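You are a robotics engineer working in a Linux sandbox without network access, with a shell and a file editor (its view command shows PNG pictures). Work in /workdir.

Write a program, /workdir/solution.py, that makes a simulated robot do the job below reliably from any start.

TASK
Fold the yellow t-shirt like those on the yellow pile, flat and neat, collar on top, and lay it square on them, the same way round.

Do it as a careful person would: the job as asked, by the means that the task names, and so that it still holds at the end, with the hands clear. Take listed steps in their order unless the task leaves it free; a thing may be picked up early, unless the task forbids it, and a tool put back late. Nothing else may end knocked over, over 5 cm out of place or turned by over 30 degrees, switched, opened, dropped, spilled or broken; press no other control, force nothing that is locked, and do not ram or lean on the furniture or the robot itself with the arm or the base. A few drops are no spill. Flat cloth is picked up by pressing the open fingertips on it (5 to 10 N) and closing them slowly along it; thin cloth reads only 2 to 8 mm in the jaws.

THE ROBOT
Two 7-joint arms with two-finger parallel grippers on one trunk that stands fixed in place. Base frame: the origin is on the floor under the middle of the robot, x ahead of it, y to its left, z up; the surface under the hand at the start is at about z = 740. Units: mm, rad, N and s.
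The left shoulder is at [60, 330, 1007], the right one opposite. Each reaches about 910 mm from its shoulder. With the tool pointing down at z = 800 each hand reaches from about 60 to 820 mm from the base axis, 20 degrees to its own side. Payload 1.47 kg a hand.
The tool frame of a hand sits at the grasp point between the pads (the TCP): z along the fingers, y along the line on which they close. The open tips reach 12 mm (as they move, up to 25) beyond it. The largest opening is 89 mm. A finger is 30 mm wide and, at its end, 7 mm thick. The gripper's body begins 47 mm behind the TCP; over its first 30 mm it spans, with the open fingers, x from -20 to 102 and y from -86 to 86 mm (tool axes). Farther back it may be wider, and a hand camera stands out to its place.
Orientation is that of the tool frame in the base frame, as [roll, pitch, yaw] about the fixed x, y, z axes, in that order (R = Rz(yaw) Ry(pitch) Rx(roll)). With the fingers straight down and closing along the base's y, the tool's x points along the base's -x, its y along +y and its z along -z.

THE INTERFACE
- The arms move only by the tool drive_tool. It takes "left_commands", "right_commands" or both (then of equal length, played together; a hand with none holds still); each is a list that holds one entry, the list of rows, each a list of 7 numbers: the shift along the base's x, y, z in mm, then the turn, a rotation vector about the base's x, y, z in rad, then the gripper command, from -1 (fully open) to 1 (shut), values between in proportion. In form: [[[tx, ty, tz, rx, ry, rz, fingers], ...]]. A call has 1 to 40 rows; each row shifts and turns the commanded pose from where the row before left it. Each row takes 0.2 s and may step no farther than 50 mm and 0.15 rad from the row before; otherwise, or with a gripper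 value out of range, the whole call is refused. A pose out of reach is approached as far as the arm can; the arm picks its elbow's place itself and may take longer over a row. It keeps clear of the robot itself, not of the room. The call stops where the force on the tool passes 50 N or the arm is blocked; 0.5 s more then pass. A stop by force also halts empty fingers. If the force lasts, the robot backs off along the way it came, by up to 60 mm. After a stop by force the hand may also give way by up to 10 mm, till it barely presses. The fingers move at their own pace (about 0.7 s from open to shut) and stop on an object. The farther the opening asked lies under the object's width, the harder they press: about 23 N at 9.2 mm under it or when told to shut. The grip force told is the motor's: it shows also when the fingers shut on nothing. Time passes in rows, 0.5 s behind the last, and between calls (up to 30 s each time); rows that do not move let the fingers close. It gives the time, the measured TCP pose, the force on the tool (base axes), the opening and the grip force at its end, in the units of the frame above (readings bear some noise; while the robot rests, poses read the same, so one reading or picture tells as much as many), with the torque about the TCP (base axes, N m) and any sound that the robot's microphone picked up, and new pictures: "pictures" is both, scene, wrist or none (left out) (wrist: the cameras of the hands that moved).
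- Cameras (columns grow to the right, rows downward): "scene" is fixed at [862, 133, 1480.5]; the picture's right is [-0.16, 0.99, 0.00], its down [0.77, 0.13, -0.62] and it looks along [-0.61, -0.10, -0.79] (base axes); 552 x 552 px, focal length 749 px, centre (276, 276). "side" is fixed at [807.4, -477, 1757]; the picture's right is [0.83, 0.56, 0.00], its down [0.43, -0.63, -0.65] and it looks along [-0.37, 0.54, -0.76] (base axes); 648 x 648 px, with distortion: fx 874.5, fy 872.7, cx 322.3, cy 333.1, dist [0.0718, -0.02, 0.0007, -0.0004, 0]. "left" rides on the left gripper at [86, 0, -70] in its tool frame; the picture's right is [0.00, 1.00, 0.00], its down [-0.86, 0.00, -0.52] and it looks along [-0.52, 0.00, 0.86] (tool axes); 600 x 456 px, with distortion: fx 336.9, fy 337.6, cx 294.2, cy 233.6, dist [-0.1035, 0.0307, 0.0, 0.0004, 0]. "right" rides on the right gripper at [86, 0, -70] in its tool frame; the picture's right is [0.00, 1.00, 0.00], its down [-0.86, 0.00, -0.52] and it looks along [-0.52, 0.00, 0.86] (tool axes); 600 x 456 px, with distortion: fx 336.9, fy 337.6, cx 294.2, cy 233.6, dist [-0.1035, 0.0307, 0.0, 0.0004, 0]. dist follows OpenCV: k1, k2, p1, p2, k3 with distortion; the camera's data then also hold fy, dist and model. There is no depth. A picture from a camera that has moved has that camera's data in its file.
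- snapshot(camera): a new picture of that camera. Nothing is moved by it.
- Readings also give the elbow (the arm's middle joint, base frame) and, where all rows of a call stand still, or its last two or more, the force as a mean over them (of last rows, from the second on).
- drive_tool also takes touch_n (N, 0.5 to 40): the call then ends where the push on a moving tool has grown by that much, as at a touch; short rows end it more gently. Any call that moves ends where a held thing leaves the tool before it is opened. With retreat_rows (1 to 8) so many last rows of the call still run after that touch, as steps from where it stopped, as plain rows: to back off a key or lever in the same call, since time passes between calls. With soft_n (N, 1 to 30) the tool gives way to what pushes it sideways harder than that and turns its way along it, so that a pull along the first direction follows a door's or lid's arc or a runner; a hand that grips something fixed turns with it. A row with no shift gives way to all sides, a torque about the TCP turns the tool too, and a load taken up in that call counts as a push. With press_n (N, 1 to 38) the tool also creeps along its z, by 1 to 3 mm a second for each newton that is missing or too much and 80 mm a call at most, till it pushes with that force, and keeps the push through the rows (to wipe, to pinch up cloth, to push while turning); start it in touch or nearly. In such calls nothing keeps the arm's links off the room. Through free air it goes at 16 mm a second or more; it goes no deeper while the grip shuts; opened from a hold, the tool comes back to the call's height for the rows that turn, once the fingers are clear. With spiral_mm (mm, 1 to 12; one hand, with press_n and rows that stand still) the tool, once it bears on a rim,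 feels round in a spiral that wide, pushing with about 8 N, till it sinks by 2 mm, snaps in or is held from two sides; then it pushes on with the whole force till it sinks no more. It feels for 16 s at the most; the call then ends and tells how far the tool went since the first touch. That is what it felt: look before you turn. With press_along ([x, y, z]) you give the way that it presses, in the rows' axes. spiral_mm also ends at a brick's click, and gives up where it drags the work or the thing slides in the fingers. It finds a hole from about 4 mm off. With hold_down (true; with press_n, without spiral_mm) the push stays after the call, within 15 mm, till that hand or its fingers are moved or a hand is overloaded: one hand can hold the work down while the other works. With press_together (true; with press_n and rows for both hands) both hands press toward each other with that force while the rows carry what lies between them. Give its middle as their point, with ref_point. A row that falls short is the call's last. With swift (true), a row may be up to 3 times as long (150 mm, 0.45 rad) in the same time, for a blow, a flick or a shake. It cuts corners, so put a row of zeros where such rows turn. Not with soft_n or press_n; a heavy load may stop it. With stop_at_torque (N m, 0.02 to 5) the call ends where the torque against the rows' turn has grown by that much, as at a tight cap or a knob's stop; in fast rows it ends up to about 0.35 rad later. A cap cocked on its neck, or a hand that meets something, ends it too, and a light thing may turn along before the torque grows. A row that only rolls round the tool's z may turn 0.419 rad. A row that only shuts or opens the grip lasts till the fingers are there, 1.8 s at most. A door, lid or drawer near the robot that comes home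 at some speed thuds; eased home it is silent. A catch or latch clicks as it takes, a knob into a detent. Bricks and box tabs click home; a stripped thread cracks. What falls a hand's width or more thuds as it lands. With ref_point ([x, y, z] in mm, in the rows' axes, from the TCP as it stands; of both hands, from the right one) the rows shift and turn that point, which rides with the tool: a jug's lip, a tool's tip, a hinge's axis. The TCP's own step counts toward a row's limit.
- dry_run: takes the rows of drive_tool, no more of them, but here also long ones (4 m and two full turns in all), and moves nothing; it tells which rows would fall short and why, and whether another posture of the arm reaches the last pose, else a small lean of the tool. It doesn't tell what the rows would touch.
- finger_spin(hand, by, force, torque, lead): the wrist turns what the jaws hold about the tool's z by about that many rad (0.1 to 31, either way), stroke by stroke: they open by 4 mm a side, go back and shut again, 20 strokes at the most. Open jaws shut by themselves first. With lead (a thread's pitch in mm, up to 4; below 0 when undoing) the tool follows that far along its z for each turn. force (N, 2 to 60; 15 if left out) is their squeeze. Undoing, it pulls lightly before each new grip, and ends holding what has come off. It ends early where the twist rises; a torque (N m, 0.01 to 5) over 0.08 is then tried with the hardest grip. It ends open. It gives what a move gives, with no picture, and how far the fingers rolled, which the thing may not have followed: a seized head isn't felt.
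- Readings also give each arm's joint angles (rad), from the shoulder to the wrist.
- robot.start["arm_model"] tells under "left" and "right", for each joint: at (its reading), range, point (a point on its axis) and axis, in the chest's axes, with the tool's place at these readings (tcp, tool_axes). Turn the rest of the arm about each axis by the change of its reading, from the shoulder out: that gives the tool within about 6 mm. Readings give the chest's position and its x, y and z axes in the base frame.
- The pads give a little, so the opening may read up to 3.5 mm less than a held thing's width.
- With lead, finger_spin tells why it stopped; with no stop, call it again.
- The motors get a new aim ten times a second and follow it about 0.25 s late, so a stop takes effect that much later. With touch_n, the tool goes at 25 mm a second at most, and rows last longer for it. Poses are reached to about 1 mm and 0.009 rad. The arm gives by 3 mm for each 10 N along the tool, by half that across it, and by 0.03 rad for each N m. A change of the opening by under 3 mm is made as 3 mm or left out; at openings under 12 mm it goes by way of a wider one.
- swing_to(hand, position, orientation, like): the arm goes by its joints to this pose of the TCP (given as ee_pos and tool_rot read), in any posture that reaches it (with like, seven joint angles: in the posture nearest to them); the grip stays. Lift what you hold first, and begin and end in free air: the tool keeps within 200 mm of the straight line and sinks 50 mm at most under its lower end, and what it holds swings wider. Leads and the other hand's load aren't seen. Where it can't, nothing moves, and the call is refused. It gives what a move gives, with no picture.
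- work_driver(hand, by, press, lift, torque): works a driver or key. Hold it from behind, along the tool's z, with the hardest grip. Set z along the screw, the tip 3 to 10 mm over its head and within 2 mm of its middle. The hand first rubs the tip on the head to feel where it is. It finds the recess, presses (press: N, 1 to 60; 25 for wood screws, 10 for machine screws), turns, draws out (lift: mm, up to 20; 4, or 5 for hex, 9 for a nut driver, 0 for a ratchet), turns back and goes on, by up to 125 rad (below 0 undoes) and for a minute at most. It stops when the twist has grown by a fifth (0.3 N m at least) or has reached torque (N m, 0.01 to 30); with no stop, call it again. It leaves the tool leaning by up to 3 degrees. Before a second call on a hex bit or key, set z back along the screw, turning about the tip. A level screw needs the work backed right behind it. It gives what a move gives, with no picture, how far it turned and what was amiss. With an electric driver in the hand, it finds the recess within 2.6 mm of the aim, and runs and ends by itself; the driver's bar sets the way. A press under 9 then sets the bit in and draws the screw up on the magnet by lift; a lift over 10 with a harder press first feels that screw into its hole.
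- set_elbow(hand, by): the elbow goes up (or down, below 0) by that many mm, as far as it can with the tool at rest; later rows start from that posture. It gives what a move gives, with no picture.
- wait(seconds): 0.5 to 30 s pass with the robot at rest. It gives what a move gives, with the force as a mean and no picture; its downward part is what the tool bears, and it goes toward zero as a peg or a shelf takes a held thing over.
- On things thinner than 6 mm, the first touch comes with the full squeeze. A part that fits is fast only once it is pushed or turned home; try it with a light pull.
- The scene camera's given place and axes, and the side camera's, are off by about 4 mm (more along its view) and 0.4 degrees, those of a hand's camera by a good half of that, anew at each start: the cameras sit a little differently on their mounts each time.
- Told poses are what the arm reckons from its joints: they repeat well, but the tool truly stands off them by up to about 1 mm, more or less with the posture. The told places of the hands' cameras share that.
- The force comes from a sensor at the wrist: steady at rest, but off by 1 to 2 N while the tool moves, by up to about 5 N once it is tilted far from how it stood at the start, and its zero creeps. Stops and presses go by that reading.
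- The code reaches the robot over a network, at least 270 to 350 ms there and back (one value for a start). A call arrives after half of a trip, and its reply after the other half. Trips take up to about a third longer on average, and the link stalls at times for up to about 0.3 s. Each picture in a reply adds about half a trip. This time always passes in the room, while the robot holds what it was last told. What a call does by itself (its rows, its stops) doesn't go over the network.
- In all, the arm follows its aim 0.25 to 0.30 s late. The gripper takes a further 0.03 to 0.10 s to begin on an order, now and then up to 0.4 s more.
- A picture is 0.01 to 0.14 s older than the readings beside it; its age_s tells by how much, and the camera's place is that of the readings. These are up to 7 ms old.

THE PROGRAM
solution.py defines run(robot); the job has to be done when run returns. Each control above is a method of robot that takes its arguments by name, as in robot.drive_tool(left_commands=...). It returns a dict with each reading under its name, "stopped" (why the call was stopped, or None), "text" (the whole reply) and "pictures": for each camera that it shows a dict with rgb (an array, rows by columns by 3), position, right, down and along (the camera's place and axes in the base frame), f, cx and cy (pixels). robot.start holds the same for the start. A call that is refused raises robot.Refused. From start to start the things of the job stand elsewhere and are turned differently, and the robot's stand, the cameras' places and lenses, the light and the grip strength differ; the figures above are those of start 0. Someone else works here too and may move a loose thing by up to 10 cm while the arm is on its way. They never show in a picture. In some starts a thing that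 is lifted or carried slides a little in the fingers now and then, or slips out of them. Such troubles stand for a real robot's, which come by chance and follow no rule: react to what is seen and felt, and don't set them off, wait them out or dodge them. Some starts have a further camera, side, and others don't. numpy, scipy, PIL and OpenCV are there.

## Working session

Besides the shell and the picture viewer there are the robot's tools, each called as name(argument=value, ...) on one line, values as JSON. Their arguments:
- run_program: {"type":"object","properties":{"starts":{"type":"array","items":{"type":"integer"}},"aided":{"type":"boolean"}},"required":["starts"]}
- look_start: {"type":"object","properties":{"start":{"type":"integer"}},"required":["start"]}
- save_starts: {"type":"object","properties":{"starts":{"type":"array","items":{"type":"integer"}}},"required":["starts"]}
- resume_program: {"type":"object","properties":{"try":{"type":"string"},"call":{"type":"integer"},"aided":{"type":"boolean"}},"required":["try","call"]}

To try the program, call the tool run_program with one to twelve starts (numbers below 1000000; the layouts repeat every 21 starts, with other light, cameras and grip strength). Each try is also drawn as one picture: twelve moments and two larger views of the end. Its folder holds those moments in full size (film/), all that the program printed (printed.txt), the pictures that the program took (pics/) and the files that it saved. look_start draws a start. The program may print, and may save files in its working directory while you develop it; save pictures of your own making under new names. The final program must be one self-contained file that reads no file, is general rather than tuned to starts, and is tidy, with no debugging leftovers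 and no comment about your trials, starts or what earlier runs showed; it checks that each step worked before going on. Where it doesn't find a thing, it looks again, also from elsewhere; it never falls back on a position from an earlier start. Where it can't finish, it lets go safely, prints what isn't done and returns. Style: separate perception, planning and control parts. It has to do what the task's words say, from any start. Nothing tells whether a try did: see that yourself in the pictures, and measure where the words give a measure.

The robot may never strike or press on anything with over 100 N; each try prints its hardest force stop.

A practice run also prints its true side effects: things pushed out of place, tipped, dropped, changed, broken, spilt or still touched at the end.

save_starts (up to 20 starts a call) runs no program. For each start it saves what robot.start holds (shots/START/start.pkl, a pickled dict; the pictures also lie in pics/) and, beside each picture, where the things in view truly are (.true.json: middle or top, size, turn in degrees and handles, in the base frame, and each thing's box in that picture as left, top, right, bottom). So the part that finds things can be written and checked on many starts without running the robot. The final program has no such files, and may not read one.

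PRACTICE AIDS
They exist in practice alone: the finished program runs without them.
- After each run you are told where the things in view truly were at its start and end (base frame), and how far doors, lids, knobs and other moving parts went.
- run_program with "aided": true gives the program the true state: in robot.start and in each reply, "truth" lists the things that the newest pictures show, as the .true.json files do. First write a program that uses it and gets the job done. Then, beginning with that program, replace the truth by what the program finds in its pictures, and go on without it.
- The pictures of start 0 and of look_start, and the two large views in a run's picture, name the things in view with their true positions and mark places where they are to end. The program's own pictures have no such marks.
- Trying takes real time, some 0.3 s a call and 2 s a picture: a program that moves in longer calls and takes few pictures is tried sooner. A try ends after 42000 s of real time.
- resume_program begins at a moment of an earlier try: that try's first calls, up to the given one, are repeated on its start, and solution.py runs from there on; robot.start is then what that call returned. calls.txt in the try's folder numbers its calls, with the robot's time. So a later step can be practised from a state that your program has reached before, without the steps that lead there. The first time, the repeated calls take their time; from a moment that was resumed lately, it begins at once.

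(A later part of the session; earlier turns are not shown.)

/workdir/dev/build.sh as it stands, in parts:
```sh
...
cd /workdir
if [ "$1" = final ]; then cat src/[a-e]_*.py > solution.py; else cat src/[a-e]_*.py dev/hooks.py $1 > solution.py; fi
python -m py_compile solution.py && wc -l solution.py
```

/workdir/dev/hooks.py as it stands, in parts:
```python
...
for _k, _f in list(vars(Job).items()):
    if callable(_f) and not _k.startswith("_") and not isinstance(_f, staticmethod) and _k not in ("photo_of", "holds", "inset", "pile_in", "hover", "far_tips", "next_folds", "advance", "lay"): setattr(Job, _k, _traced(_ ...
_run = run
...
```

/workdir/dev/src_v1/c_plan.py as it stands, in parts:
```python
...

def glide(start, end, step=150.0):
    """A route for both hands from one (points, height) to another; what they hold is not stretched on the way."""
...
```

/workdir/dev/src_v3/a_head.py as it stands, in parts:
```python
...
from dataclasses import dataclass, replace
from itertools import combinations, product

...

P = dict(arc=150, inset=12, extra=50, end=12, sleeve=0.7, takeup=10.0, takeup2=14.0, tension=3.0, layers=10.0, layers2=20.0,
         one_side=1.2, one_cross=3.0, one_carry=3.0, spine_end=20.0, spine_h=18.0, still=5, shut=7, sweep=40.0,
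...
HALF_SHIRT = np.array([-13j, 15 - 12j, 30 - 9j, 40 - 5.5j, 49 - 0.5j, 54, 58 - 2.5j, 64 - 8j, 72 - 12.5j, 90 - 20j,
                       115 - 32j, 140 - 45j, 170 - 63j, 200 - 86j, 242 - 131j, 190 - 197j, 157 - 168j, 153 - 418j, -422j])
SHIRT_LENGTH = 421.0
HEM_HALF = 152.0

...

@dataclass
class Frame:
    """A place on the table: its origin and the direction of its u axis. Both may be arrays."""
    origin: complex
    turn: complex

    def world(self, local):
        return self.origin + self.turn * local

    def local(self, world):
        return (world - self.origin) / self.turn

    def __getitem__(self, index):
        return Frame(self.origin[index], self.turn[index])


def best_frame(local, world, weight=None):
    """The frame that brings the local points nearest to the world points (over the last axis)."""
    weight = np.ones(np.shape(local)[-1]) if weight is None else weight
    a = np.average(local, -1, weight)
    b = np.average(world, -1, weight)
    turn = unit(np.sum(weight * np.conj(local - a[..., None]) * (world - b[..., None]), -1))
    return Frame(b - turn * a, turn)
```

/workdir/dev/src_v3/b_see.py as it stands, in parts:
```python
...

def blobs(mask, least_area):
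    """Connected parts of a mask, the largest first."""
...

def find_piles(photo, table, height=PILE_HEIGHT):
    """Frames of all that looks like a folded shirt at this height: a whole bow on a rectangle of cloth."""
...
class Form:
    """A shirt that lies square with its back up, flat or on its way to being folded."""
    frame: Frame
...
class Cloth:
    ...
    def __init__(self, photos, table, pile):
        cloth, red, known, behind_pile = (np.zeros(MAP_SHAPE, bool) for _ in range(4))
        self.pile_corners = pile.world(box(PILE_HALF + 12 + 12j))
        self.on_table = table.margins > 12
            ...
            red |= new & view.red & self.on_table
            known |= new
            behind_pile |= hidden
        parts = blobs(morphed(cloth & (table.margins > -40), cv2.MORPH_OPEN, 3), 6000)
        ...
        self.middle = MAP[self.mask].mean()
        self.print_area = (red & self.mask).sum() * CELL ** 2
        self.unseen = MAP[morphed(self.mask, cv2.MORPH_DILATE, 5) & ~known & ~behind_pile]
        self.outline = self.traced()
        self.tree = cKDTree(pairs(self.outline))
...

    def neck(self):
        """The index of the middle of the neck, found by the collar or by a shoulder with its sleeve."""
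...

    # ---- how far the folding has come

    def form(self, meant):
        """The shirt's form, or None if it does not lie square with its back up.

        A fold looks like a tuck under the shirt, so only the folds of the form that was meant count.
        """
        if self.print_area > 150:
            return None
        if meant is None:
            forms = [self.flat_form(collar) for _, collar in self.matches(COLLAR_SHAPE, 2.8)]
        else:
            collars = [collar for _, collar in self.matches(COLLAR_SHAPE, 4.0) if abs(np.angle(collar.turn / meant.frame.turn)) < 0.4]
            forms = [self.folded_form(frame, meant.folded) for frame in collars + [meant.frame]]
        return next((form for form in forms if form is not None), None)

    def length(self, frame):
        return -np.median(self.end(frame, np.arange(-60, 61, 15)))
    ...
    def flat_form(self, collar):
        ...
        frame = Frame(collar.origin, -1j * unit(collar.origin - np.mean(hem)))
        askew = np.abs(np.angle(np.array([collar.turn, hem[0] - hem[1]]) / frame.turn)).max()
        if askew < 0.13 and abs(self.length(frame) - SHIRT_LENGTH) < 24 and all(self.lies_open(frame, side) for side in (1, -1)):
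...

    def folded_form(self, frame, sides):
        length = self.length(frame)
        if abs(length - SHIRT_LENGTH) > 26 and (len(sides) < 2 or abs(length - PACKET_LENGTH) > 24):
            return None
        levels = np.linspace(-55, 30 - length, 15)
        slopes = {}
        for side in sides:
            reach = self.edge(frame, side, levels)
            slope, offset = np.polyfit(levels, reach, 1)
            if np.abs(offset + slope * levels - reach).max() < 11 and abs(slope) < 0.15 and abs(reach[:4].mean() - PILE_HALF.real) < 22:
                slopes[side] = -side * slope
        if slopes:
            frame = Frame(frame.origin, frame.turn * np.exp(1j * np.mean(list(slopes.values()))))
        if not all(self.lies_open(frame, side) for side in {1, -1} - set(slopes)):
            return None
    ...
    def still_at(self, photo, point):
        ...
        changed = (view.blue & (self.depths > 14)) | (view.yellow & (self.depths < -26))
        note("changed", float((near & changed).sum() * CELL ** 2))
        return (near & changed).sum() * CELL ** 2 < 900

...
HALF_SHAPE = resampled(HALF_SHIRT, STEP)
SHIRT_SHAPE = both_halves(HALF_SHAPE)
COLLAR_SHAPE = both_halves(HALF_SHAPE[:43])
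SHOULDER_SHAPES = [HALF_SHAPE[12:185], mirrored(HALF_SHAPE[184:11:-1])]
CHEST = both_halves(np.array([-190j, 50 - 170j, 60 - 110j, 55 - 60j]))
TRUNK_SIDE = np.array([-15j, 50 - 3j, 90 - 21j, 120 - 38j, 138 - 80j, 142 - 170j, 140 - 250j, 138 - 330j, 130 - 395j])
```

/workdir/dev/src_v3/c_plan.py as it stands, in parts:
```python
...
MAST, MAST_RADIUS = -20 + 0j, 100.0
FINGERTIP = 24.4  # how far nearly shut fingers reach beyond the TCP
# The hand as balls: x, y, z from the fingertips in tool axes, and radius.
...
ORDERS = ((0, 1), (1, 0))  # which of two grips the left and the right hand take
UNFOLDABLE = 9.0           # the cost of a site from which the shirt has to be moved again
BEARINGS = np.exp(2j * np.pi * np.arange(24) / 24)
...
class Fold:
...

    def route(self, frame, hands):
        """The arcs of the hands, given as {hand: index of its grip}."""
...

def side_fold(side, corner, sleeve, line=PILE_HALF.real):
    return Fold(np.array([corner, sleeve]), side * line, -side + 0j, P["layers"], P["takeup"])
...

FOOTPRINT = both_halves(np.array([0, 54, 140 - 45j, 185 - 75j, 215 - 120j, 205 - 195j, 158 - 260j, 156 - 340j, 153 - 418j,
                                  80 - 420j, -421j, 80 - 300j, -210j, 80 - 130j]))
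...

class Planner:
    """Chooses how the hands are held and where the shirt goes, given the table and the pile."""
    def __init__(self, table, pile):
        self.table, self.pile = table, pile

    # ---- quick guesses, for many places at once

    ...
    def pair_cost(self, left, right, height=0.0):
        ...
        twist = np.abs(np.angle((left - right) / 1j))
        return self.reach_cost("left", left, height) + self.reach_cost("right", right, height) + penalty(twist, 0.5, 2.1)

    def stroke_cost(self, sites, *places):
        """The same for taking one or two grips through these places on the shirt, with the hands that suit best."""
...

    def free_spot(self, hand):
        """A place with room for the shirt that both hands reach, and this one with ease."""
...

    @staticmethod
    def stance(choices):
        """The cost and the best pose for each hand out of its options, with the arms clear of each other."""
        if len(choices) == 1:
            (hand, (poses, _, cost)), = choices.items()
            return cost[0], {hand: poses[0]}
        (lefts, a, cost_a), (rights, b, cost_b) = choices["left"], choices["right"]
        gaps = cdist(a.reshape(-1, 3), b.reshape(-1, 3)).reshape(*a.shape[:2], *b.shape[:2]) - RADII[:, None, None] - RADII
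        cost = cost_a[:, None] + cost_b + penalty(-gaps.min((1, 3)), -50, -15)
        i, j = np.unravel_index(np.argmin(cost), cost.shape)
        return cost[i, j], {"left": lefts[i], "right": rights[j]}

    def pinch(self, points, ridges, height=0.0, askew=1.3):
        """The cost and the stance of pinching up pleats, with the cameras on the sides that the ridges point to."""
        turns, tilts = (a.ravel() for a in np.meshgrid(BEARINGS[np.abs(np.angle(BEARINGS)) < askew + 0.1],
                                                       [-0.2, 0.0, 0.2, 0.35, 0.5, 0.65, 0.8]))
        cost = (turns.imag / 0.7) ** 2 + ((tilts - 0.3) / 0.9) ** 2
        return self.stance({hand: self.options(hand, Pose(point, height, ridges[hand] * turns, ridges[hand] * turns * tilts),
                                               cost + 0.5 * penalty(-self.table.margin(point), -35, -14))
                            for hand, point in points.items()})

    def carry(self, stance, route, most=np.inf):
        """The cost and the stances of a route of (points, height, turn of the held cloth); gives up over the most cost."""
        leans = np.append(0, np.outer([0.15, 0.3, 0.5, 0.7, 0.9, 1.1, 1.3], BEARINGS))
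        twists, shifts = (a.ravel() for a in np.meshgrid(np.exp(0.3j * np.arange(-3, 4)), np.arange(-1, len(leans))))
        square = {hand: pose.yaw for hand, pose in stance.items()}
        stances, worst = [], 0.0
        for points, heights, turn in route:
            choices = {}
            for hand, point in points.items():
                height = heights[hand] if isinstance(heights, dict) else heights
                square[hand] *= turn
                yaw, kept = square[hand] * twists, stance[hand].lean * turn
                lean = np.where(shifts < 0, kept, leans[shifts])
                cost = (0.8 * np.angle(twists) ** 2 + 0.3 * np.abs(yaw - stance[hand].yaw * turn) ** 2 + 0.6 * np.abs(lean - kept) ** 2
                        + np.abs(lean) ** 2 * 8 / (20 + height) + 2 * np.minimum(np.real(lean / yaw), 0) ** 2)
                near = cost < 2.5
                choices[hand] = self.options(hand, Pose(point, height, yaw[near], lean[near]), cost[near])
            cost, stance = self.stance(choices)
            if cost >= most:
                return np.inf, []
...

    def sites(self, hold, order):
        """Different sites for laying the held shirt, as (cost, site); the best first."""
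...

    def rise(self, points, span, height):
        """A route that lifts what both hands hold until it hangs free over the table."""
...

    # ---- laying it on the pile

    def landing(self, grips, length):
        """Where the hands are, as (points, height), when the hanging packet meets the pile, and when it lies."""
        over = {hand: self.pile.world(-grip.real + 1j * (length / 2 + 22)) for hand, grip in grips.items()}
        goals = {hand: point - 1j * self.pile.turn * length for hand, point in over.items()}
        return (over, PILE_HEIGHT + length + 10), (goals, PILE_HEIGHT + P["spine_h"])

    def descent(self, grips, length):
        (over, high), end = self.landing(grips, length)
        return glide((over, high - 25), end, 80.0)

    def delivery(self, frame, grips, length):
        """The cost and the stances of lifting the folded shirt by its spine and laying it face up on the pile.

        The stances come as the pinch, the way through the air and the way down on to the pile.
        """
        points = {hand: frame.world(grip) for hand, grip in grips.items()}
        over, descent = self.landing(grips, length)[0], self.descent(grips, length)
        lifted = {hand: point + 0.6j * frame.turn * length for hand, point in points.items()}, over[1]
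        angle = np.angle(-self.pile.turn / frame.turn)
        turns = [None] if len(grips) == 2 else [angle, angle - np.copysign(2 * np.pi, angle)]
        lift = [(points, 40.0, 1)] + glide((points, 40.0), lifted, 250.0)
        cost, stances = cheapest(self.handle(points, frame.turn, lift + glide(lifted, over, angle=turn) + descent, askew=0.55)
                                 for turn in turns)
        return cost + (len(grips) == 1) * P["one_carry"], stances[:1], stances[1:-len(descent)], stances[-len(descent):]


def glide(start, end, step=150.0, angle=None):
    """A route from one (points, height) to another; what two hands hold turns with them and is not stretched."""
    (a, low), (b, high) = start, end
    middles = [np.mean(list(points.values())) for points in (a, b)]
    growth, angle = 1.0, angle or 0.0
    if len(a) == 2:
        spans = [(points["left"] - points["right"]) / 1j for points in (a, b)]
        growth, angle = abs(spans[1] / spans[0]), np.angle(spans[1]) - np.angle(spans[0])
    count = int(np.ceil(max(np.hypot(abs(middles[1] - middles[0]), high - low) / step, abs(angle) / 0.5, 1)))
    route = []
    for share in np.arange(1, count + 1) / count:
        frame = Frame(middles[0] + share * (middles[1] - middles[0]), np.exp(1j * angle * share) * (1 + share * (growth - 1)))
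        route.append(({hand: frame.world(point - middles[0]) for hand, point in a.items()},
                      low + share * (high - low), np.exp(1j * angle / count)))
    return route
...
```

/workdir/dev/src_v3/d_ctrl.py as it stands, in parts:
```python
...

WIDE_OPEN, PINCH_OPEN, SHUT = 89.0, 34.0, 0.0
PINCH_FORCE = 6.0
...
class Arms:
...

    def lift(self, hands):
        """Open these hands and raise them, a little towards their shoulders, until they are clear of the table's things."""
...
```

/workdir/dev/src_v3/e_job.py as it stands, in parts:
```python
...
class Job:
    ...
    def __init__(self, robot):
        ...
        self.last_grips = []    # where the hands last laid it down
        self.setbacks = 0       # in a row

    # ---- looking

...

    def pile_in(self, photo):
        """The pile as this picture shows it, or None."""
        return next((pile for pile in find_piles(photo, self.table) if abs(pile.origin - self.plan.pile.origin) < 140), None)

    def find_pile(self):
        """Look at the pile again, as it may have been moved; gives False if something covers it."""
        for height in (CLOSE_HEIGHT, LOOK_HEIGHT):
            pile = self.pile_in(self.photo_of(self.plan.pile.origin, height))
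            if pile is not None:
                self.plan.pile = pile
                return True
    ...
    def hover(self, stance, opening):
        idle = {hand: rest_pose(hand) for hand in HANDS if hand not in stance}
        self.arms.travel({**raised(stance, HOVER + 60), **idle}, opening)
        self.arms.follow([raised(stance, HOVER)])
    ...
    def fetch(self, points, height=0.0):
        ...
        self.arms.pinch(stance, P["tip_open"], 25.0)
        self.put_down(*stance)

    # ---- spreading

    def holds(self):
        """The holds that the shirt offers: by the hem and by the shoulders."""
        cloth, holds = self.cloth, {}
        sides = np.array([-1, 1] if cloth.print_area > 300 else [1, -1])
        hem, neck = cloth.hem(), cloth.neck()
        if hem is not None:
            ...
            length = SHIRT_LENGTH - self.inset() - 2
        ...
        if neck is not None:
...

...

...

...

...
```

```bash
cd /workdir && python - <<'E'
import re
def sub(path, old, new, count=1):
    s=open(path).read()
    assert s.count(old)>=1, (path, old[:60])
    open(path,'w').write(s.replace(old,new) if count==0 else s.replace(old,new,count))
def cut(path, start, end, new):
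    s=open(path).read(); i=s.index(start); j=s.index(end,i) if end else len(s)
    open(path,'w').write(s[:i]+new+s[j:])
A,B,C,D,J=(f'src/{n}.py' for n in ('a_head','b_see','c_plan','d_ctrl','e_job'))

cut(A,'P = dict(','HANDS =','''P = dict(arc=150, extra=50, end=12, sleeve=0.7, takeup=10.0, takeup2=14.0, tension=3.0, layers=10.0, layers2=20.0,
         spine_h=24.0, still=5, shut=7, sweep=40.0, fold_inset=13.0, spine_open=50.0, rounds=11, pace=25, slack=6.0,
         tip_open=40.0, rise=1.0, chunk=10, start_h=10.0, over=22.0)
''')
sub(A,'190 - 197j, 157 - 168j, 153 - 418j, -422j])','190 - 197j, 160 - 168j, 158 - 426j, -429j])')
sub(A,'SHIRT_LENGTH = 421.0\nHEM_HALF = 152.0','SHIRT_LENGTH = 428.0\nHEM_HALF = 158.0')
sub(A,'''    def __getitem__(self, index):
        return Frame(self.origin[index], self.turn[index])
''','''    def __getitem__(self, index):
        return Frame(self.origin[index], self.turn[index])

    def off(self, other):
        """How far another frame lies from this one, and by how many rad it is turned."""
        return np.abs(other.origin - self.origin), np.abs(np.angle(other.turn / self.turn))

    def is_near(self, other, distance, angle):
        gap, askew = self.off(other)
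        return (gap < distance) & (askew < angle)


def frame_grid(x, y, angles):
    x, y, angles = (a.ravel() for a in np.meshgrid(x, y, angles))
    return Frame(x + 1j * y, np.exp(1j * angles))
''')

# ---- perception
sub(B,'''        self.pile_corners = pile''','''        light = np.zeros(MAP_SHAPE)
        self.pile_corners = pile''')
sub(B,'''            known |= new
''','''            light[new] = np.log(view.rgb[new].sum(-1) + 1) - np.log(np.median(view.rgb[view.yellow].sum(-1)) if view.yellow.any() else 1)
            known |= new
''')
sub(B,'''        self.outline = self.traced()''','''        self.creases = MAP[np.abs(smoothed(light, self.depths > 6, 2) - smoothed(light, self.depths > 6, 8)) > 0.05]
        self.outline = self.traced()''')
sub(B,'''def blobs(mask''','''def smoothed(values, mask, width):
    """A blur of the values that takes in only those within the mask."""
    return mask * cv2.GaussianBlur(values * mask, (0, 0), width) / np.maximum(cv2.GaussianBlur(1.0 * mask, (0, 0), width), 1e-3)


def blobs(mask''')
cut(B,'    def neck(self):','    # ---- how far the folding','''    def shoulders(self, arc, hem):
        """Indices of the outline's points that lie so far along the upper edge to the right and left of the neck, or None.

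        The neck is found by the collar, which may be gathered, or else by a shoulder with its sleeve.
        """
        def doubt(frame):
            if hem is None:
                return 0.0
            return -0.8 if abs(frame.origin - np.mean(hem) - 1j * SHIRT_LENGTH * unit(hem[0] - hem[1])) < 60 else 0.8

        for shapes in (COLLAR_SHAPES, SHOULDER_SHAPES):
            fits = [(misfit + doubt(frame), frame, gathered) for shape, gathered in shapes for misfit, frame in self.matches(shape, 4.2)]
            misfit, frame, gathered = min(fits, key=lambda fit: fit[0], default=(np.inf, None, 0))
            if misfit < 3.4:
                return self.onward(self.nearest(frame.world(HALF_SHAPE[0])), np.array([1, -1]) * (arc - gathered))
        return None

    def hem(self, other_than=()):
        """The hem's corners, right and left as seen with the collar upward, if the hem lies out in the open."""
        found = []
        tips = [tip for tip in self.tips() if all(abs(self.along(tip) - point) > 70 for point in other_than)]
        for first, second in product(tips, tips):
            right, left = self.along(first), self.along(second)
            run = STEP * ((second - first) % len(self.outline))
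            if not 1.65 * HEM_HALF < abs(right - left) < 2.15 * HEM_HALF or run > 1.2 * abs(right - left):
                continue
            frame = Frame((right + left) / 2, unit(right - left))
            edge = frame.local(self.along(first, np.arange(0, run, 10))).imag
            up = np.arange(40, 170, 20)
            sides = np.append(frame.local(self.along(first, -up)), mirrored(frame.local(self.along(second, up))))
            misfit = max(np.abs(edge).max(), 0.7 * np.abs(sides.real - abs(right - left) / 2).max())
            if misfit < 26 and sides.imag.min() > 15:
                found.append((misfit, right, left))
        return min(found, key=lambda hem: hem[0])[1:] if found else None

''')
cut(B,'    def form(self, meant):','    def length(self','''    def form(self, meant):
        """The shirt's form, or None if it does not lie square.

        A fold looks like a tuck under the shirt, so only the folds of the form that was meant count.
        """
        if meant is None:
            forms = [self.flat_form(collar) for _, collar in self.matches(COLLAR_SHAPE, 2.8)]
        else:
            collars = [collar for _, collar in self.matches(COLLAR_SHAPE, 4.0) if collar.is_near(meant.frame, 120, 0.4)]
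            forms = [self.folded_form(frame, meant.folded) for frame in collars + [meant.frame]]
        return next((form for form in forms if form is not None), None)

''')
cut(B,'        askew = np.abs(np.angle(np.array([collar.turn','    def folded_form','''        length = self.length(frame)
        askew = np.abs(np.angle(np.array([collar.turn, hem[0] - hem[1]]) / frame.turn)).max()
        width = sum(self.edge(frame, side, np.arange(-240, 15 - SHIRT_LENGTH, -20)) for side in (1, -1)).min()
        waviness = np.ptp(self.end(frame, np.arange(-130, 131, 10)))
        creases = frame.local(self.creases)
        creased = np.sum((np.abs(creases.real) < 125) & (creases.imag < -45) & (creases.imag > 30 - length)) * CELL ** 2
        note("flat", float(askew), float(length), float(width), float(waviness), float(creased))
        if (askew < 0.12 and abs(length - SHIRT_LENGTH) < 16 and width > 2 * HEM_HALF - 14 and waviness < 15
                and (creased < 3300 or self.face_up) and all(self.lies_open(frame, side) for side in (1, -1))):
            return Form(frame, length, {})
        return None

''')
sub(B,'''        self.print_area = (red & self.mask).sum() * CELL ** 2''','''        self.face_up = (red & self.mask).sum() * CELL ** 2 > 100''')
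sub(B,'"""A shirt that lies square with its back up, flat','"""A shirt that lies square, flat')
sub(B,'''SHIRT_SHAPE = both_halves(HALF_SHAPE)
COLLAR_SHAPE = both_halves(HALF_SHAPE[:43])
SHOULDER_SHAPES = [HALF_SHAPE[12:185], mirrored(HALF_SHAPE[184:11:-1])]''','''COLLAR_SHAPE = both_halves(HALF_SHAPE[:43])
# Shapes by which the neck is found, each with the length of edge that is gathered up on either side of its middle.
COLLAR_SHAPES = [(both_halves(HALF_SHAPE[lost:43 + lost // 2] - HALF_SHAPE[lost].real), STEP * lost) for lost in (0, 4, 8)]
SHOULDER_SHAPES = [(HALF_SHAPE[12:185], 0.0), (mirrored(HALF_SHAPE[184:11:-1]), 0.0)]''')
sub(B,'''        note("changed", float((near & changed).sum() * CELL ** 2))
''','')

# ---- planning
sub(C,'UNFOLDABLE = 9.0 ','UNFOLDABLE = 11.0')
cut(C,'@dataclass\nclass Hold:','@dataclass\nclass Fold','''@dataclass
class Hold:
    """Two grips by which the whole shirt is lifted, to be laid down again with the hands leading."""
    grips: np.ndarray      # where they lie on the table, the one on the shirt's +u side (seen from its back) first
    place: complex         # where that one is on the shirt; the other is its mirror image
    lead: complex          # the way the hands go in the shirt's frame
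    length: float          # of what hangs below the hands
    footprint: np.ndarray  # points that the shirt covers once it lies
    next_place: complex = None  # where it is taken if it has to be spread again; None if its parts are not known

    @property
    def by_shoulders(self):
        return self.next_place is not None and self.lead == 1j

    def course(self, site, side):
        """Where the hands are, as (points, height), when they begin and end laying it with the left one on this side."""
        end = dict(zip(HANDS, (site.world(place) for place in both_sides(self.place, side))))
        back = site.turn * self.lead * (self.length + P["extra"])
        return ({hand: point - back for hand, point in end.items()}, self.length + P["start_h"]), (end, P["end"])


''')
cut(C,'    def route(self, frame, hands):','def side_fold','''    def route(self, frame, order):
        """The arcs of the hands."""
        hands, ways = dict(zip(HANDS, order)), self.goals() - self.grips
        return [({hand: frame.world(self.grips[i] + share * ways[i]) for hand, i in hands.items()},
                 {hand: share * self.layers + rise * abs(ways[i]) for hand, i in hands.items()}, 1)
                for share, rise in ((0.12, 0.2), (0.35, 0.33), (0.6, 0.31), (0.85, 0.16), (1.0, 0.0))]


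class Push:
    """An even slide of the pile from one frame to another, by two fingertips at one of its sides. Frames may be arrays."""

    def __init__(self, start, goal):
        self.start, self.angle = start, np.angle(goal.turn / start.turn)
        self.shift = start.local(goal.origin) / self.bent(self.angle)
        self.way = 1j ** np.rint(np.angle(self.shift) / (np.pi / 2))
        half = np.where(np.abs(self.way.real) > 0.5, PILE_HALF, 1j * np.conj(PILE_HALF))
        run = np.maximum(np.real(self.shift / self.way), 1.0)
        drift = np.imag(self.shift / self.way) / run
        aside = -RUB_RADIUS ** 2 * self.angle / run - half.real * drift  # where the force has to act
        self.contact = self.way * (-half.real - 9 + 1j * aside)
        self.cost = 1 + run / 1000 + penalty(np.abs(drift), 0.05, 0.3) + penalty(np.abs(aside) - half.imag, -100, -60)

    @staticmethod
    def bent(angle):
        """The chord of an arc of unit length that turns by this angle."""
        return np.exp(0.5j * angle) * np.sinc(angle / (2 * np.pi))

    def pile(self, share):
        angle = share * self.angle
        return Frame(self.start.world(share * self.shift * self.bent(angle)), self.start.turn * np.exp(1j * angle))

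    def pose(self, hand, share, gap=0.0):
        """The open hand, with its camera away from the pile, after this share of the way."""
        pile = self.pile(share)
        point, yaw = pile.world(self.contact - gap * self.way), -pile.turn * self.way
        lean = unit(point - SHOULDERS[hand]) * np.clip((np.abs(point - SHOULDERS[hand]) - 660) / 400, 0, 0.18)
        return Pose(point, 4 + finger_reach(WIDE_OPEN) - FINGERTIP + 38 * np.abs(np.imag(lean / yaw)), yaw, lean)

    def poses(self, hand, count):
        """From beside the pile to the end of the way, and back off it."""
        return ([self.pose(hand, 0, 35)] + [self.pose(hand, share) for share in np.linspace(0, 1, count)] + [self.pose(hand, 1, 25)])


def both_sides(place, side=1):
    """A place on the shirt and its mirror image, the one on this side first."""
    return np.array([place, mirrored(place)])[::side]


''')
cut(C,'FOOTPRINT = ','class Planner','''FOOTPRINT = both_halves(np.array([0, 54, 140 - 45j, 185 - 75j, 215 - 120j, 205 - 195j, 162 - 260j, 160 - 340j, 158 - 426j,
                                  80 - 428j, -428j, 80 - 300j, -210j, 80 - 130j]))
USUAL_HEM, USUAL_SHOULDER, USUAL_SPINE = 140 - 413j, 130 - 55j, 70 - 200j
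USUAL_FOLDS = [side_fold(side, side * 145 - 408j, side * 195 - 115j) for side in (1, -1)] + [cross_fold(both_sides(72 - 415j))]
PILE_RIM = resampled(np.append(box(PILE_HALF), PILE_HALF), 51)


def shoulder_hold(grips, arc, inset):
    at = int(arc / STEP)
    place = HALF_SHAPE[at] - 1j * inset * unit(HALF_SHAPE[at + 5] - HALF_SHAPE[at - 5]) + P["slack"] / 2
    return Hold(grips, place, 1j, SHIRT_LENGTH + place.imag, FOOTPRINT, USUAL_HEM)


def hem_hold(grips, inset):
    half, length = min(HEM_HALF - inset - 3, abs(grips[0] - grips[1]) / 2 + 10), SHIRT_LENGTH - inset - 5
    return Hold(grips, half - 1j * length, -1j, length, FOOTPRINT, USUAL_SHOULDER)


def loose_hold(half):
    """The hold of a shirt that hangs from two unknown places, each so far from the middle."""
    length = np.clip(650 - 1.5 * half, 300, 430)
    outline = np.array([25j, half / 2 + 25j, half + 35 + 25j, half + 10 - 100j, half - 0.6j * length, 120 - 1j * length, -1j * length, 90 - 170j])
    return Hold(None, half + 0j, 1j, length, both_halves(outline))


''')
sub(C,'''        self.table, self.pile = table, pile
''','''        self.table, self.pile = table, pile
        self.tried = []  # sites from which the folding did not get done
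''')
sub(C,'penalty(twist, 0.5, 2.1)','penalty(twist, 0.5, 1.95)')
cut(C,'    def stroke_cost','    def free_spot','''    def stroke_cost(self, sites, fold):
        """The same for both ends of a fold at these sites, with the hands that suit best."""
        points = [[sites.world(grip) for grip in grips] for grips in (fold.grips, fold.goals())]
        return np.min([np.max([self.pair_cost(at[i], at[j]) for at in points], 0) for i, j in ORDERS], 0)

    def hold_cost(self, sites, place, side):
        """The same for taking a place and its mirror image, with the left hand on this side."""
        return self.pair_cost(*(sites.world(grip) for grip in both_sides(place, side)))

    def folding_cost(self, sites):
        """How hard it is to fold a shirt at these sites and to take it from there."""
        return self.hold_cost(sites, USUAL_SPINE, 1) + sum(self.stroke_cost(sites, fold) for fold in USUAL_FOLDS)

    def course_cost(self, hold, sites, side):
        start, end = hold.course(sites, side)
        return self.pair_cost(*start[0].values(), start[1]) + self.pair_cost(*end[0].values())

    def edge_cost(self, points):
        """How badly cloth at these points (last axis) comes near the table's edge."""
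        return 1.5 * penalty(-self.table.margin(points).min(-1), -50, 5)

    def pile_cost(self, points):
        """The same for the pile."""
        return 1.5 * penalty(-self.off_pile(points).min(-1), -70, -8)

''')
cut(C,'    def sites(self','    def rise(','''    def reachable(self, hold, side, step):
        """The sites on the table at which the hands can lay the held shirt, and what that costs."""
        sites = frame_grid(np.arange(self.table.front + 10, 930, step), np.arange(-600, 720, step), np.radians(np.arange(0, 360, step / 2)))
        cost = self.course_cost(hold, sites, side)
        sites, cost = sites[np.isfinite(cost)], cost[np.isfinite(cost)]
        cost += self.edge_cost(sites[:, None].world(hold.footprint))
        return sites[np.isfinite(cost)], cost[np.isfinite(cost)]

    def outlook(self, hold, sites, face):
        """How hard it is to go on from these sites; the face is 1 if the shirt's back is up and -1 if its front is."""
        if hold.next_place is None:
            middle = sites.world(hold.footprint.mean())
            return 2 * sum(np.minimum(self.reach_cost(hand, middle), 3) + penalty(np.abs(middle - SHOULDERS[hand]), 500, 1500)
                           for hand in HANDS)
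        again = np.minimum(self.hold_cost(sites, hold.next_place, face), 3 + self.hold_cost(sites, hold.next_place, -face))
        again = np.minimum(again, 6)
        if not hold.by_shoulders:
            return again
        folding = self.folding_cost(sites) + sum(0.7 * sites.is_near(site, 130, 0.3) for site in self.tried) if face == 1 else np.inf
        return np.minimum(folding + 0.3 * again, UNFOLDABLE + again)

    def sites(self, hold, side, order):
        """Different sites for laying the held shirt, as (cost, site, side, order)."""
        sites, cost = self.reachable(hold, side, 15)
        cost += self.pile_cost(sites[:, None].world(hold.footprint)) + self.outlook(hold, sites, side if order == ORDERS[0] else -side)
        for _ in range(14):
            if np.isfinite(cost).any():
                site = sites[np.argmin(cost)]
                yield cost.min(), site, side, order
                cost[sites.is_near(site, 130, 0.3)] = np.inf

''')
cut(C,'    @staticmethod\n    def laying','    # ---- laying it on the pile','''    @staticmethod
    def laying(hold, site, side, now):
        """The routes from (points, height) to where laying begins, and from there to its end."""
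        start, end = hold.course(site, side)
        return glide(now, (start[0], max(now[1], start[1]))) + [(*start, 1)], glide(start, end)

    def spreading(self, hold):
        """The cost of lifting the shirt by a hold and laying it down, with the site and the stances.

        The stances come as the pinch, the way through the air and the way down on to the table.
        """
        taking = {order: self.pair_cost(*hold.grips[list(order)]) for order in ORDERS}
        choices = [(cost + taking[order], *rest) for order in ORDERS if np.isfinite(taking[order])
                   for side in (1, -1) for cost, *rest in self.sites(hold, side, order)]
        best = np.inf, None, None, None, None
        for cost, site, side, order in sorted(choices, key=lambda choice: choice[0]):
            if cost + 1.5 < best[0]:
                points = dict(zip(HANDS, hold.grips[list(order)]))
                rise = self.rise(points, 2 * hold.place.real, hold.length + 70)
                approach, descent = self.laying(hold, site, side, rise[-1][:2])
                effort, stances = self.handle(points, unit(points["left"] - points["right"]), rise + approach + descent)
                if stances and hold.by_shoulders:
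                    effort += min(0.5 * sum(self.fold(fold, site)[0] for fold in USUAL_FOLDS), 8) if cost < UNFOLDABLE else 3
                if stances:
                    best = cheapest([best, (cost + effort, site, stances[0], stances[1:-len(descent)], stances[-len(descent):])])
        return best

    def spreading_held(self, hold, stance):
        """The same for a shirt that hangs from the hands already."""
        now = {hand: pose.point for hand, pose in stance.items()}, stance["left"].height
        best = np.inf, None, None, None
        for cost, site, side, _ in sorted((way for side in (1, -1) for way in self.sites(hold, side, ORDERS[0])), key=lambda way: way[0]):
            if cost + 0.2 < best[0]:
                approach, descent = self.laying(hold, site, side, now)
                effort, stances = self.carry(stance, approach + descent)
                best = cheapest([best, (cost + effort, site, stances[:len(approach)], stances[len(approach):])])
        return best

    # ---- folding

    def fold(self, fold, frame):
        """The cost of a fold and its stances from the pinch on."""
        return cheapest(self.handle(dict(zip(HANDS, frame.world(fold.grips[list(order)]))), 1j * frame.turn * fold.across,
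                                    fold.route(frame, order)) for order in ORDERS)

''')
cut(C,'    def landing(self','def glide','''    def landing(self, grips, length):
        """Where the hands are, as (points, height), when the hanging packet meets the pile, and when it lies."""
        over = {hand: self.pile.world(-grip.real + 1j * (length / 2 + P["over"])) for hand, grip in zip(HANDS, grips)}
        goals = {hand: point - 1j * self.pile.turn * length for hand, point in over.items()}
        return (over, PILE_HEIGHT + length + 10), (goals, PILE_HEIGHT + P["spine_h"])

    def descent(self, grips, length):
        (over, high), end = self.landing(grips, length)
        return glide((over, high - 25), end, 80.0)

    def delivery(self, frame, grips, length):
        """The cost and the stances of lifting the folded shirt by its spine and laying it face up on the pile.

        The stances come as the pinch, the way through the air and the way down on to the pile.
        """
        points = dict(zip(HANDS, frame.world(grips)))
        over, descent = self.landing(grips, length)[0], self.descent(grips, length)
        lifted = {hand: point + 0.6j * frame.turn * length for hand, point in points.items()}, over[1]
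        lift = [(points, 40.0, 1)] + glide((points, 40.0), lifted, 250.0)
        cost, stances = self.handle(points, frame.turn, lift + glide(lifted, over) + descent, askew=0.55)
        return cost, stances[:1], stances[1:-len(descent)], stances[-len(descent):]

    # ---- sliding the pile

    def landing_cost(self, piles):
        """How hard it is to lay the packet on the pile at these places."""
        ends = Planner(self.table, piles).landing(both_sides(USUAL_SPINE), PACKET_LENGTH)
        return np.minimum(3 * np.max([self.pair_cost(*points.values(), height) for points, height in ends], 0), UNFOLDABLE)

    def room_cost(self, piles):
        """How hard it is to spread, fold and deliver the shirt with the pile at these places."""
        hold = shoulder_hold(None, P["arc"], P["fold_inset"])
        sites, cost = self.reachable(hold, 1, 20)
        cost += self.folding_cost(sites)
        good = np.flatnonzero(cost < min(cost.min() + 4, UNFOLDABLE))
        good = good[np.argsort(cost[good])[np.unique(np.geomspace(1, len(good), 400).astype(int)) - 1]] if len(good) else good
        covered = sites[good][:, None].world(hold.footprint)
        room = [np.min(cost[good] + Planner(self.table, piles[i]).pile_cost(covered), initial=2 * UNFOLDABLE) for i in range(len(piles.turn))]
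        return room + 0.3 * self.landing_cost(piles)

    def pusher_cost(self, push, hand, cloth=None):
        """How hard a push is for this hand."""
        costs = []
        for pose in push.poses(hand, 4):
            out = pose.point - SHOULDERS[hand]
            cost = (penalty(np.abs(out), 660, 750) + self.reach_cost(hand, pose.point) + penalty(np.abs(np.angle(pose.yaw / out)), 1.6, 2.4)
                    + penalty(-self.table.margin(pose.point), 0, 40))
            costs.append(cost + (0 if cloth is None else np.clip((cloth.depth(pose.point) + 50) / 25, 0, 4)))
        return np.max(costs, 0)

    def push_cost(self, start, goals, cloth=None):
        """How hard it is to slide the pile to these goals, keeping it on the table and off the shirt."""
        push = Push(start, goals)
        cost = push.cost + np.min([self.pusher_cost(push, hand, cloth) for hand in HANDS], 0)
        rims = np.concatenate([push.pile(share)[:, None].world(PILE_RIM) for share in (0.25, 0.5, 0.75, 1.0)], -1)
        cost += penalty(-self.table.margin(rims).min(-1), -30, 0)
        return cost if cloth is None else cost + penalty(cloth.depth(rims).max(-1), -50, -5)

    def push(self, wish, home, cloth):
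        """The hand and the push that serve a wish, a cost for places of the pile, best; or None if it may stay.

        The pile goes only where one more push brings it home again.
        """
        near = frame_grid(*2 * [np.arange(-420, 421, 20)], np.arange(-8, 9) * 0.15)
        goals = Frame(home.world(near.origin), home.turn * near.turn)
        goals = goals[np.isfinite(Push(self.pile, goals).cost)]
        cost = self.push_cost(self.pile, goals, cloth) + np.where(goals.is_near(home, 25, 0.2), 0, self.push_cost(goals, home))
        goals, cost = goals[np.isfinite(cost)], 0.6 * cost[np.isfinite(cost)]
        cost = np.append(cost, 0) + wish(Frame(np.append(goals.origin, self.pile.origin), np.append(goals.turn, self.pile.turn)))
        note("wish", len(cost), float(cost[-1]), float(cost.min()))
        if np.argmin(cost) == len(cost) - 1:
            return None
        push = Push(self.pile, goals[np.argmin(cost)])
        return min(HANDS, key=lambda hand: self.pusher_cost(push, hand, cloth)), push


''')
sub(C,'def glide(start, end, step=150.0, angle=None):','def glide(start, end, step=150.0):')
sub(C,'growth, angle = 1.0, angle or 0.0','growth, angle = 1.0, 0.0')
sub(C,'FINGERTIP = 24.4 ','RUB_RADIUS = 80.0  # how far from its middle the pile rubs on the table, on average\nWIDE_OPEN = 89.0\nFINGERTIP = 24.4 ')
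sub(C,'penalty(-gaps.min((1, 3)), -50, -15)','penalty(-gaps.min((1, 3)), -60, -22)')

# ---- control
sub(D,'WIDE_OPEN, PINCH_OPEN, SHUT = 89.0, 34.0, 0.0','PINCH_OPEN, SHUT = 34.0, 0.0')
sub(D,'''    def lift(self, hands):''','''    def push(self, stances):
        """From above the first stance, lower the open fingers and lead them through the stances; then lift them."""
        self.follow([raised(stances[0], 70)])
        if self.follow(stances[:1], 10, touch=8) and self.pose(*stances[0]).height > 5:
            raise Setback("something lies beside the pile")
        if self.follow(stances[1:-1], 10, touch=15):
            raise Setback("the pile does not slide")
        self.follow([stances[-1], raised(stances[-1], HOVER + 10)], [10, 30])

    def lift(self, hands):''')

# ---- job
sub(J,'''        self.setbacks = 0       # in a row''','''        self.setbacks = 0       # in a row
        self.home = None        # where the pile stood before it was slid
        self.top = None         # how the shirt lies on the pile, in the pile's frame, once it does''')
cut(J,'    def pile_in','    def find_pile','''    def pile_in(self, photo):
        """The pile as this picture shows it, or None."""
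        top = self.top or Frame(0j, 1 + 0j)
        for seen in find_piles(photo, self.table, PILE_HEIGHT + (PACKET_HEIGHT if self.top else 0)):
            pile = Frame(seen.world(top.local(0)), seen.turn / top.turn)
            if abs(pile.origin - self.plan.pile.origin) < 140:
                return pile
        return None

''')
sub(J,'''        self.arms.travel({**raised(stance, HOVER + 60), **idle}, opening)''','''        above = {hand: raised(stance, HOVER + 60, 30 * unit(SHOULDERS[hand] - pose.point))[hand] for hand, pose in stance.items()}
        self.arms.travel({**above, **idle}, opening)''')
sub(J,'''        self.put_down(*stance)

''','''        self.passes, self.last_grips = [], []
        self.put_down(*stance)

    # ---- sliding the pile

    def slide_pile(self, wish):
        """Slide the pile to where it serves a wish clearly better; gives False if it stays."""
        home = self.home or self.plan.pile
        way = self.plan.push(wish, home, self.cloth if self.cloth.found and not self.top else None)
        if way is None:
            return False
        hand, push = way
        note("push", hand, push.start, push.pile(1.0))
        stances = [{hand: pose} for pose in push.poses(hand, 9)]
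        self.hover(stances[0], WIDE_OPEN)
        self.home, self.plan.pile = home, push.pile(0.5)
        self.arms.push(stances)
        self.plan.pile = push.pile(1.0)
        return True

    def return_pile(self):
        """Slide the pile towards where it stood; gives True once it is there."""
        if self.home is None:
            return True
        self.find_pile()
        if not self.top:
            self.look()
        note("home", self.plan.pile, self.home)
        if self.plan.pile.is_near(self.home, 25, 0.2):
            return True
        moved = self.slide_pile(lambda piles: (piles.off(self.home)[0] / 15) ** 2 + (piles.off(self.home)[1] / 0.15) ** 2)
        return not moved and self.plan.pile.is_near(self.home, 45, 0.45)

''')
cut(J,'    def holds(self):','    def stretch(','''    def holds(self):
        """The holds that the shirt offers: by the shoulders and by the hem."""
        cloth, inset, holds = self.cloth, self.inset(), {}
        face = -1 if cloth.face_up else 1
        arc = NECK_ARC if self.meant else P["arc"]
        hem = cloth.hem(self.last_grips if self.passes[-1:] == ["tips"] else ())
        shoulders = cloth.shoulders(arc, hem)
        if shoulders is not None:
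            holds["shoulders"] = shoulder_hold((cloth.along(shoulders) + inset * cloth.inward(shoulders))[::face], arc, inset)
        if hem is not None:
            holds["hem"] = hem_hold((np.array(hem) + unit(hem[0] - hem[1]) * both_sides(-inset - 5 + 1j * inset))[::face], inset)
        return holds

    def spread(self, flat):
        """Lift the shirt by the best hold that it offers and lay it down flatter.

        Only the shoulders give a shirt fit for folding; the hem takes out tucks that the shoulders keep in.
        """
        holds = self.holds()
        hem_first = self.passes[-1:] == ["shoulders"] and not flat or self.passes[-2:] == 2 * ["shoulders"]
        for name in sorted(holds, reverse=not hem_first):
            if self.passes[-2:] != 2 * [name] or flat:
                cost, site, stance, flight, descent = self.plan.spreading(holds[name])
                note("way", name, cost, site)
                if np.isfinite(cost):
                    note("chosen", name)
                    self.take(stance)
                    self.passes.append(name)
                    self.plan.tried += [site] * holds[name].by_shoulders
                    return self.lay(holds[name], site, flight, descent)
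        stances = self.far_tips() if self.passes[-3:] != 3 * ["tips"] else None
        return self.shake_out(stances) if stances else self.fetch(self.cloth.inner_points())

    def far_tips(self):
        """The stances that take and lift two corners of the outline, far apart and far from the last grips; or None."""
        cloth, plan = self.cloth, self.plan
        tips = cloth.along(cloth.tips(0.55))
        grips = tips + (self.inset() + 2) * unit(cloth.middle - tips)
        merits = [0.05 * np.sum(np.abs(MAP[cloth.mask] - tip) < 40) + 0.5 * min((abs(tip - grip) for grip in self.last_grips), default=0)
                  for tip in tips]
        ways = []
        for i, j in permutations(range(len(tips)), 2):
            span = abs(grips[i] - grips[j])
            cost = 15 * plan.pair_cost(grips[i], grips[j]) - min(span, 300) - merits[i] - merits[j]
            if span > 150 and np.isfinite(cost):
                ways.append((cost, span, {"left": grips[i], "right": grips[j]}))
        for _, span, points in sorted(ways, key=lambda way: way[0])[:8]:
            rise = plan.rise(points, span, 490.0)
            apart = plan.rise(points, 440.0, 490.0)[-1][:2]
            _, stances = plan.handle(points, unit(points["left"] - points["right"]), rise + [(*apart, 1)])
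            if stances:
                return stances[:-1]
        return None

    def shake_out(self, stances):
        """Lift the shirt by two corners of its outline, stretch it and lay it down."""
        self.take(stances[0], P["tip_open"], 8.0)
        self.passes.append("tips")
        self.meant = None
        self.arms.carry(stances[1:], 35)
        hold = loose_hold(self.stretch(stances[-1]) / 2)
        cost, site, flight, descent = self.plan.spreading_held(hold, self.arms.stance())
        note("tips", cost, site, float(hold.place.real))
        if not np.isfinite(cost):
            raise Setback("there is no room to lay the shirt down")
        self.lay(hold, site, flight, descent)

''')
sub(J,'''        self.arms.carry(flight + descent, [35] * len(flight) + [P["pace"]] * len(descent))
''','''        self.arms.carry(flight, [35] * (len(flight) - 1) + [20])
        P.get("hang", print)(self)
        self.arms.carry(descent, P["pace"])
''')
cut(J,'    def fold(self, form):','    def pile_moved','''    def fold(self, form):
        """Make the next fold; gives False if the hands cannot make all that are to come where the shirt lies."""
        ways = [(*self.plan.fold(fold, form.frame), fold, meant) for fold, meant in self.next_folds(form)]
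        note("folds", [way[0] for way in ways])
        cost, stances, fold, meant = max(ways, key=lambda way: way[0])
        if not form.folded:
            cost += self.plan.fold(USUAL_FOLDS[-1], form.frame)[0] + self.plan.hold_cost(form.frame, USUAL_SPINE, 1)
        if not np.isfinite(cost):
            return False
        across = form.frame.turn * fold.across
        self.take(stances[0], thickness=fold.layers / 2, shift=across * PINCH_OPEN / 2)
        self.meant = meant
        self.arms.carry(stances[1:], 15)
        self.arms.release(stances[-1], across)
        return True

    # ---- laying it on the pile

    def deliver(self, form):
        """Lift the folded shirt by its spine and lay it on the pile; gives False if it is out of reach."""
        middle = (form.folded[1] - form.folded[-1]) / 2
        grips = np.array([self.cloth.corner_grip(form.frame, side, 24 + 1j * (self.inset() + 5)) for side in (1, -1)]) - middle
        cost, pinch, flight, descent = self.plan.delivery(Frame(form.frame.world(middle), form.frame.turn), grips, form.length)
        note("delivery", cost)
        if not np.isfinite(cost):
            return False
        self.take(pinch[0], P["spine_open"], PACKET_HEIGHT)
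        self.arms.carry(flight, 30)
        self.meant, self.passes = None, []
        if self.pile_moved():
            over = self.plan.landing(grips, form.length)[0]
            now = {hand: pose.point for hand, pose in flight[-1].items()}, over[1]
            _, descent = self.plan.carry(flight[-1], glide(now, over) + self.plan.descent(grips, form.length))
            if not descent:
                raise Setback("the pile has been moved out of reach")
        self.arms.carry(descent, 15)
        self.arms.release(descent[-1], -1j * self.plan.pile.turn)
        return True

''')
sub(J,'def pile_moved(self, hands):','def pile_moved(self):')
sub(J,'self.pile_in(self.arms.photo(hand)) for hand in hands)','self.pile_in(self.arms.photo(hand)) for hand in HANDS)')
sub(J,'''overhang(photo, self.table, pile, 22) < 200:
''','''overhang(photo, self.table, pile, 22) < 200 or P.get("halt"):
                    self.top = Frame(off, top.turn / pile.turn)
''')
cut(J,'        form = self.cloth.form(self.meant)',None,'''        form = self.cloth.form(self.meant)
        note("form", *([form.frame, form.length, str({k: round(float(v)) for k, v in form.folded.items()})] if form else []))
        if form is not None and not self.cloth.face_up and self.setbacks < 4:
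            if not form.doubled:
                if self.fold(form):
                    return False
            elif self.slide_pile(self.plan.landing_cost):
                return False
            elif self.deliver(form):
                if self.lies_on_pile():
                    return True
                self.take_off_pile()
                return False
        if self.setbacks % 3 == 2 or self.meant and len(self.meant.folded) == 2 and self.cloth.area < 60000:
            self.fetch(self.cloth.inner_points())
        elif self.setbacks or not self.slide_pile(self.plan.room_cost):
            self.spread(form is not None and not form.folded)
        return False

    def repeat(self, step, most):
        """Take a step again and again, also after setbacks, until it tells that its work is done."""
        self.setbacks = 0
        for _ in range(most):
            try:
                if step():
                    return True
                self.setbacks = 0
            except (Setback, self.arms.robot.Refused) as trouble:
                print("Setback:", trouble)
                self.setbacks += 1
                self.let_go()
        return False


def run(robot):
    job = Job(robot)
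    folded = job.repeat(job.advance, P["rounds"])
    returned = job.repeat(job.return_pile, 5)
    if not folded:
        print("Not done: the shirt does not lie folded on the pile.")
    if not returned:
        print("Not done: the pile does not stand where it stood.")
    if folded and returned:
        print("Done: the shirt lies folded on the pile.")
''')
sub(A,'from itertools import combinations, product','from itertools import permutations, product')
sub('dev/hooks.py','"advance", "lay")','"advance", "lay", "repeat", "slide_pile")')
E
cat > dev/mock_script.py <<'E'
_lay=Job.lay;_F=[None];SHIRT_SHAPE=both_halves(HALF_SHAPE)
_spreading=Planner.spreading
def lay(self,hold,site,flight,descent):
    h=self.arms.stance();_lay(self,hold,site,flight,descent)
    s=np.sign(site.local(descent[-1]['left'].point).real)
    if hold.grips is None:
        sh=both_halves(np.array([-60j,150-60j,190-140j,160-170j,158-426j,-429j]))+40j
        M.poly=site.world(sh);M.bow=site if s<0 else None;M.flat=False
    else:
        face=s*(1 if abs(M.taken['left'].point-hold.grips[0])<1 else -1)
        drooped=both_halves(np.append(HALF_SHAPE[:95:2],[200-110j,195-190j,160-200j,158-426j,-429j]))
        M.poly=site.world(drooped);_F[0]=site;M.bow=site if face<0 else None;M.flat=hold.lead==1j
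Job.lay=lay
_take=Job.take
def take(self,stance,*a,**k): M.taken=stance;return _take(self,stance,*a,**k)
Job.take=take
_form=Cloth.form
Cloth.form=lambda s,m:_form(s,m) if getattr(M,'flat',False) else None
_fold=Job.fold
def fold(self,form):
    _rel=Arms.release;got=[]
    Arms.release=lambda s,st,away=0j:(got.append(away),_rel(s,st,away))
    r=_fold(self,form);Arms.release=_rel
    if r:
        a=got[0]/_F[0].turn;l=_F[0].local(M.poly)
        l=resampled(np.append(l,l[0]),5)
        if abs(a.imag)>.5: l=l.real+1j*np.maximum(l.imag,-215)
        elif a.real>0: l=np.maximum(l.real,-92)+1j*l.imag
        else: l=np.minimum(l.real,92)+1j*l.imag
        M.poly=_F[0].world(l)
    return r
Job.fold=fold
_del=Job.deliver
def deliver(self,form):
    r=_del(self,form)
    if r: M.packet=M.pile;M.poly=None
    return r
Job.deliver=deliver
_slide=Job.slide_pile
def slide_pile(self,wish):
    r=_slide(self,wish)
    if r:
        M.pile=Frame(complex(self.plan.pile.origin)+6-5j,complex(self.plan.pile.turn)*np.exp(.04j))
        if M.packet is not None: M.packet=M.pile
    return r
Job.slide_pile=slide_pile
E
echo 'def variant(robot): P.update(rounds=12,hang=lambda j:0)' > dev/v0.py
cat > dev/msum.sh <<'E'
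for k in ${@:-$(seq 0 19)}; do echo -n "$k: "; grep -E "way |tips |folds|delivery|!!|Error|> fetch|top |push |wish|home " /tmp/mock/$k/log.txt | sed -E 's/^ +//; s/way //; s/shoulders/sh/; s/delivery /d/; s/folds /f/; s/([0-9]\.[0-9])[0-9]+/\1/g; s/F\[\(([-0-9]+),([-0-9]+)\) ([-0-9]+)\]/\1,\2@\3/g; s/wish [0-9]+ ([0-9.]+) \1$/./; s/^top.*/top/' | tr '\n' ';' | cut -c1-560; echo; done
E
bash dev/build.sh dev/v0.py && time python dev/mock.py 7 12 18 && bash dev/msum.sh 7 12 18
```

```text
1694 solution.py
Done: the shirt lies folded on the pile.
7 cpu 7 t 233 0 setbacks
Done: the shirt lies folded on the pile.
12 cpu 7 t 328 0 setbacks
Done: the shirt lies folded on the pile.
18 cpu 8 t 376 0 setbacks
7: .;tips 0.7 400,165@75 188.3;.;hem 1.2 400,330@60;.;sh 3.3 325,135@82;f[0.3 0.1];f[0.1];f[0.8];.;d1.2;top;

12: wish 652 22.1 6.5;push left 594,60@-77 636,-218@-86;.;tips 1.5 796,105@-98 189.3;.;hem 0.9 436,315@60;.;sh 6.4 631,375@-8;f[0.5 0.1];f[0.1];f[1.6];wish 201 2.0 1.5;push right 642,-222@-83 598,40@-86;.;d2.4;top;home 604,35@-85 594,60@-77;wish 1664 3.9 2.8;push right 604,35@-85 590,79@-77;home 596,74@-76 594,60@-77;

18: .;tips 1.2 816,-15@-83 190.8;wish 384 7.9 7.4;push right 660,-584@-119 642,-369@-59;.;hem inf None;tips 1.0 816,30@-90 192.2;.;hem 2.2 456,30@90;.;sh 9.2 621,345@7;f[2.1 0.1];f[0.1];f[3.7];wish 238 2.8 2.0;push right 648,-374@-56 583,-268@-50;.;d1.7;top;home 589,-273@-48 660,-584@-119;wish 233 522.3 1.0;push right 589,-273@-48 660,-584@-119;home 666,-589@-115 660,-584@-119;

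real	0m22.255s
user	0m21.355s
sys	0m1.993s
```

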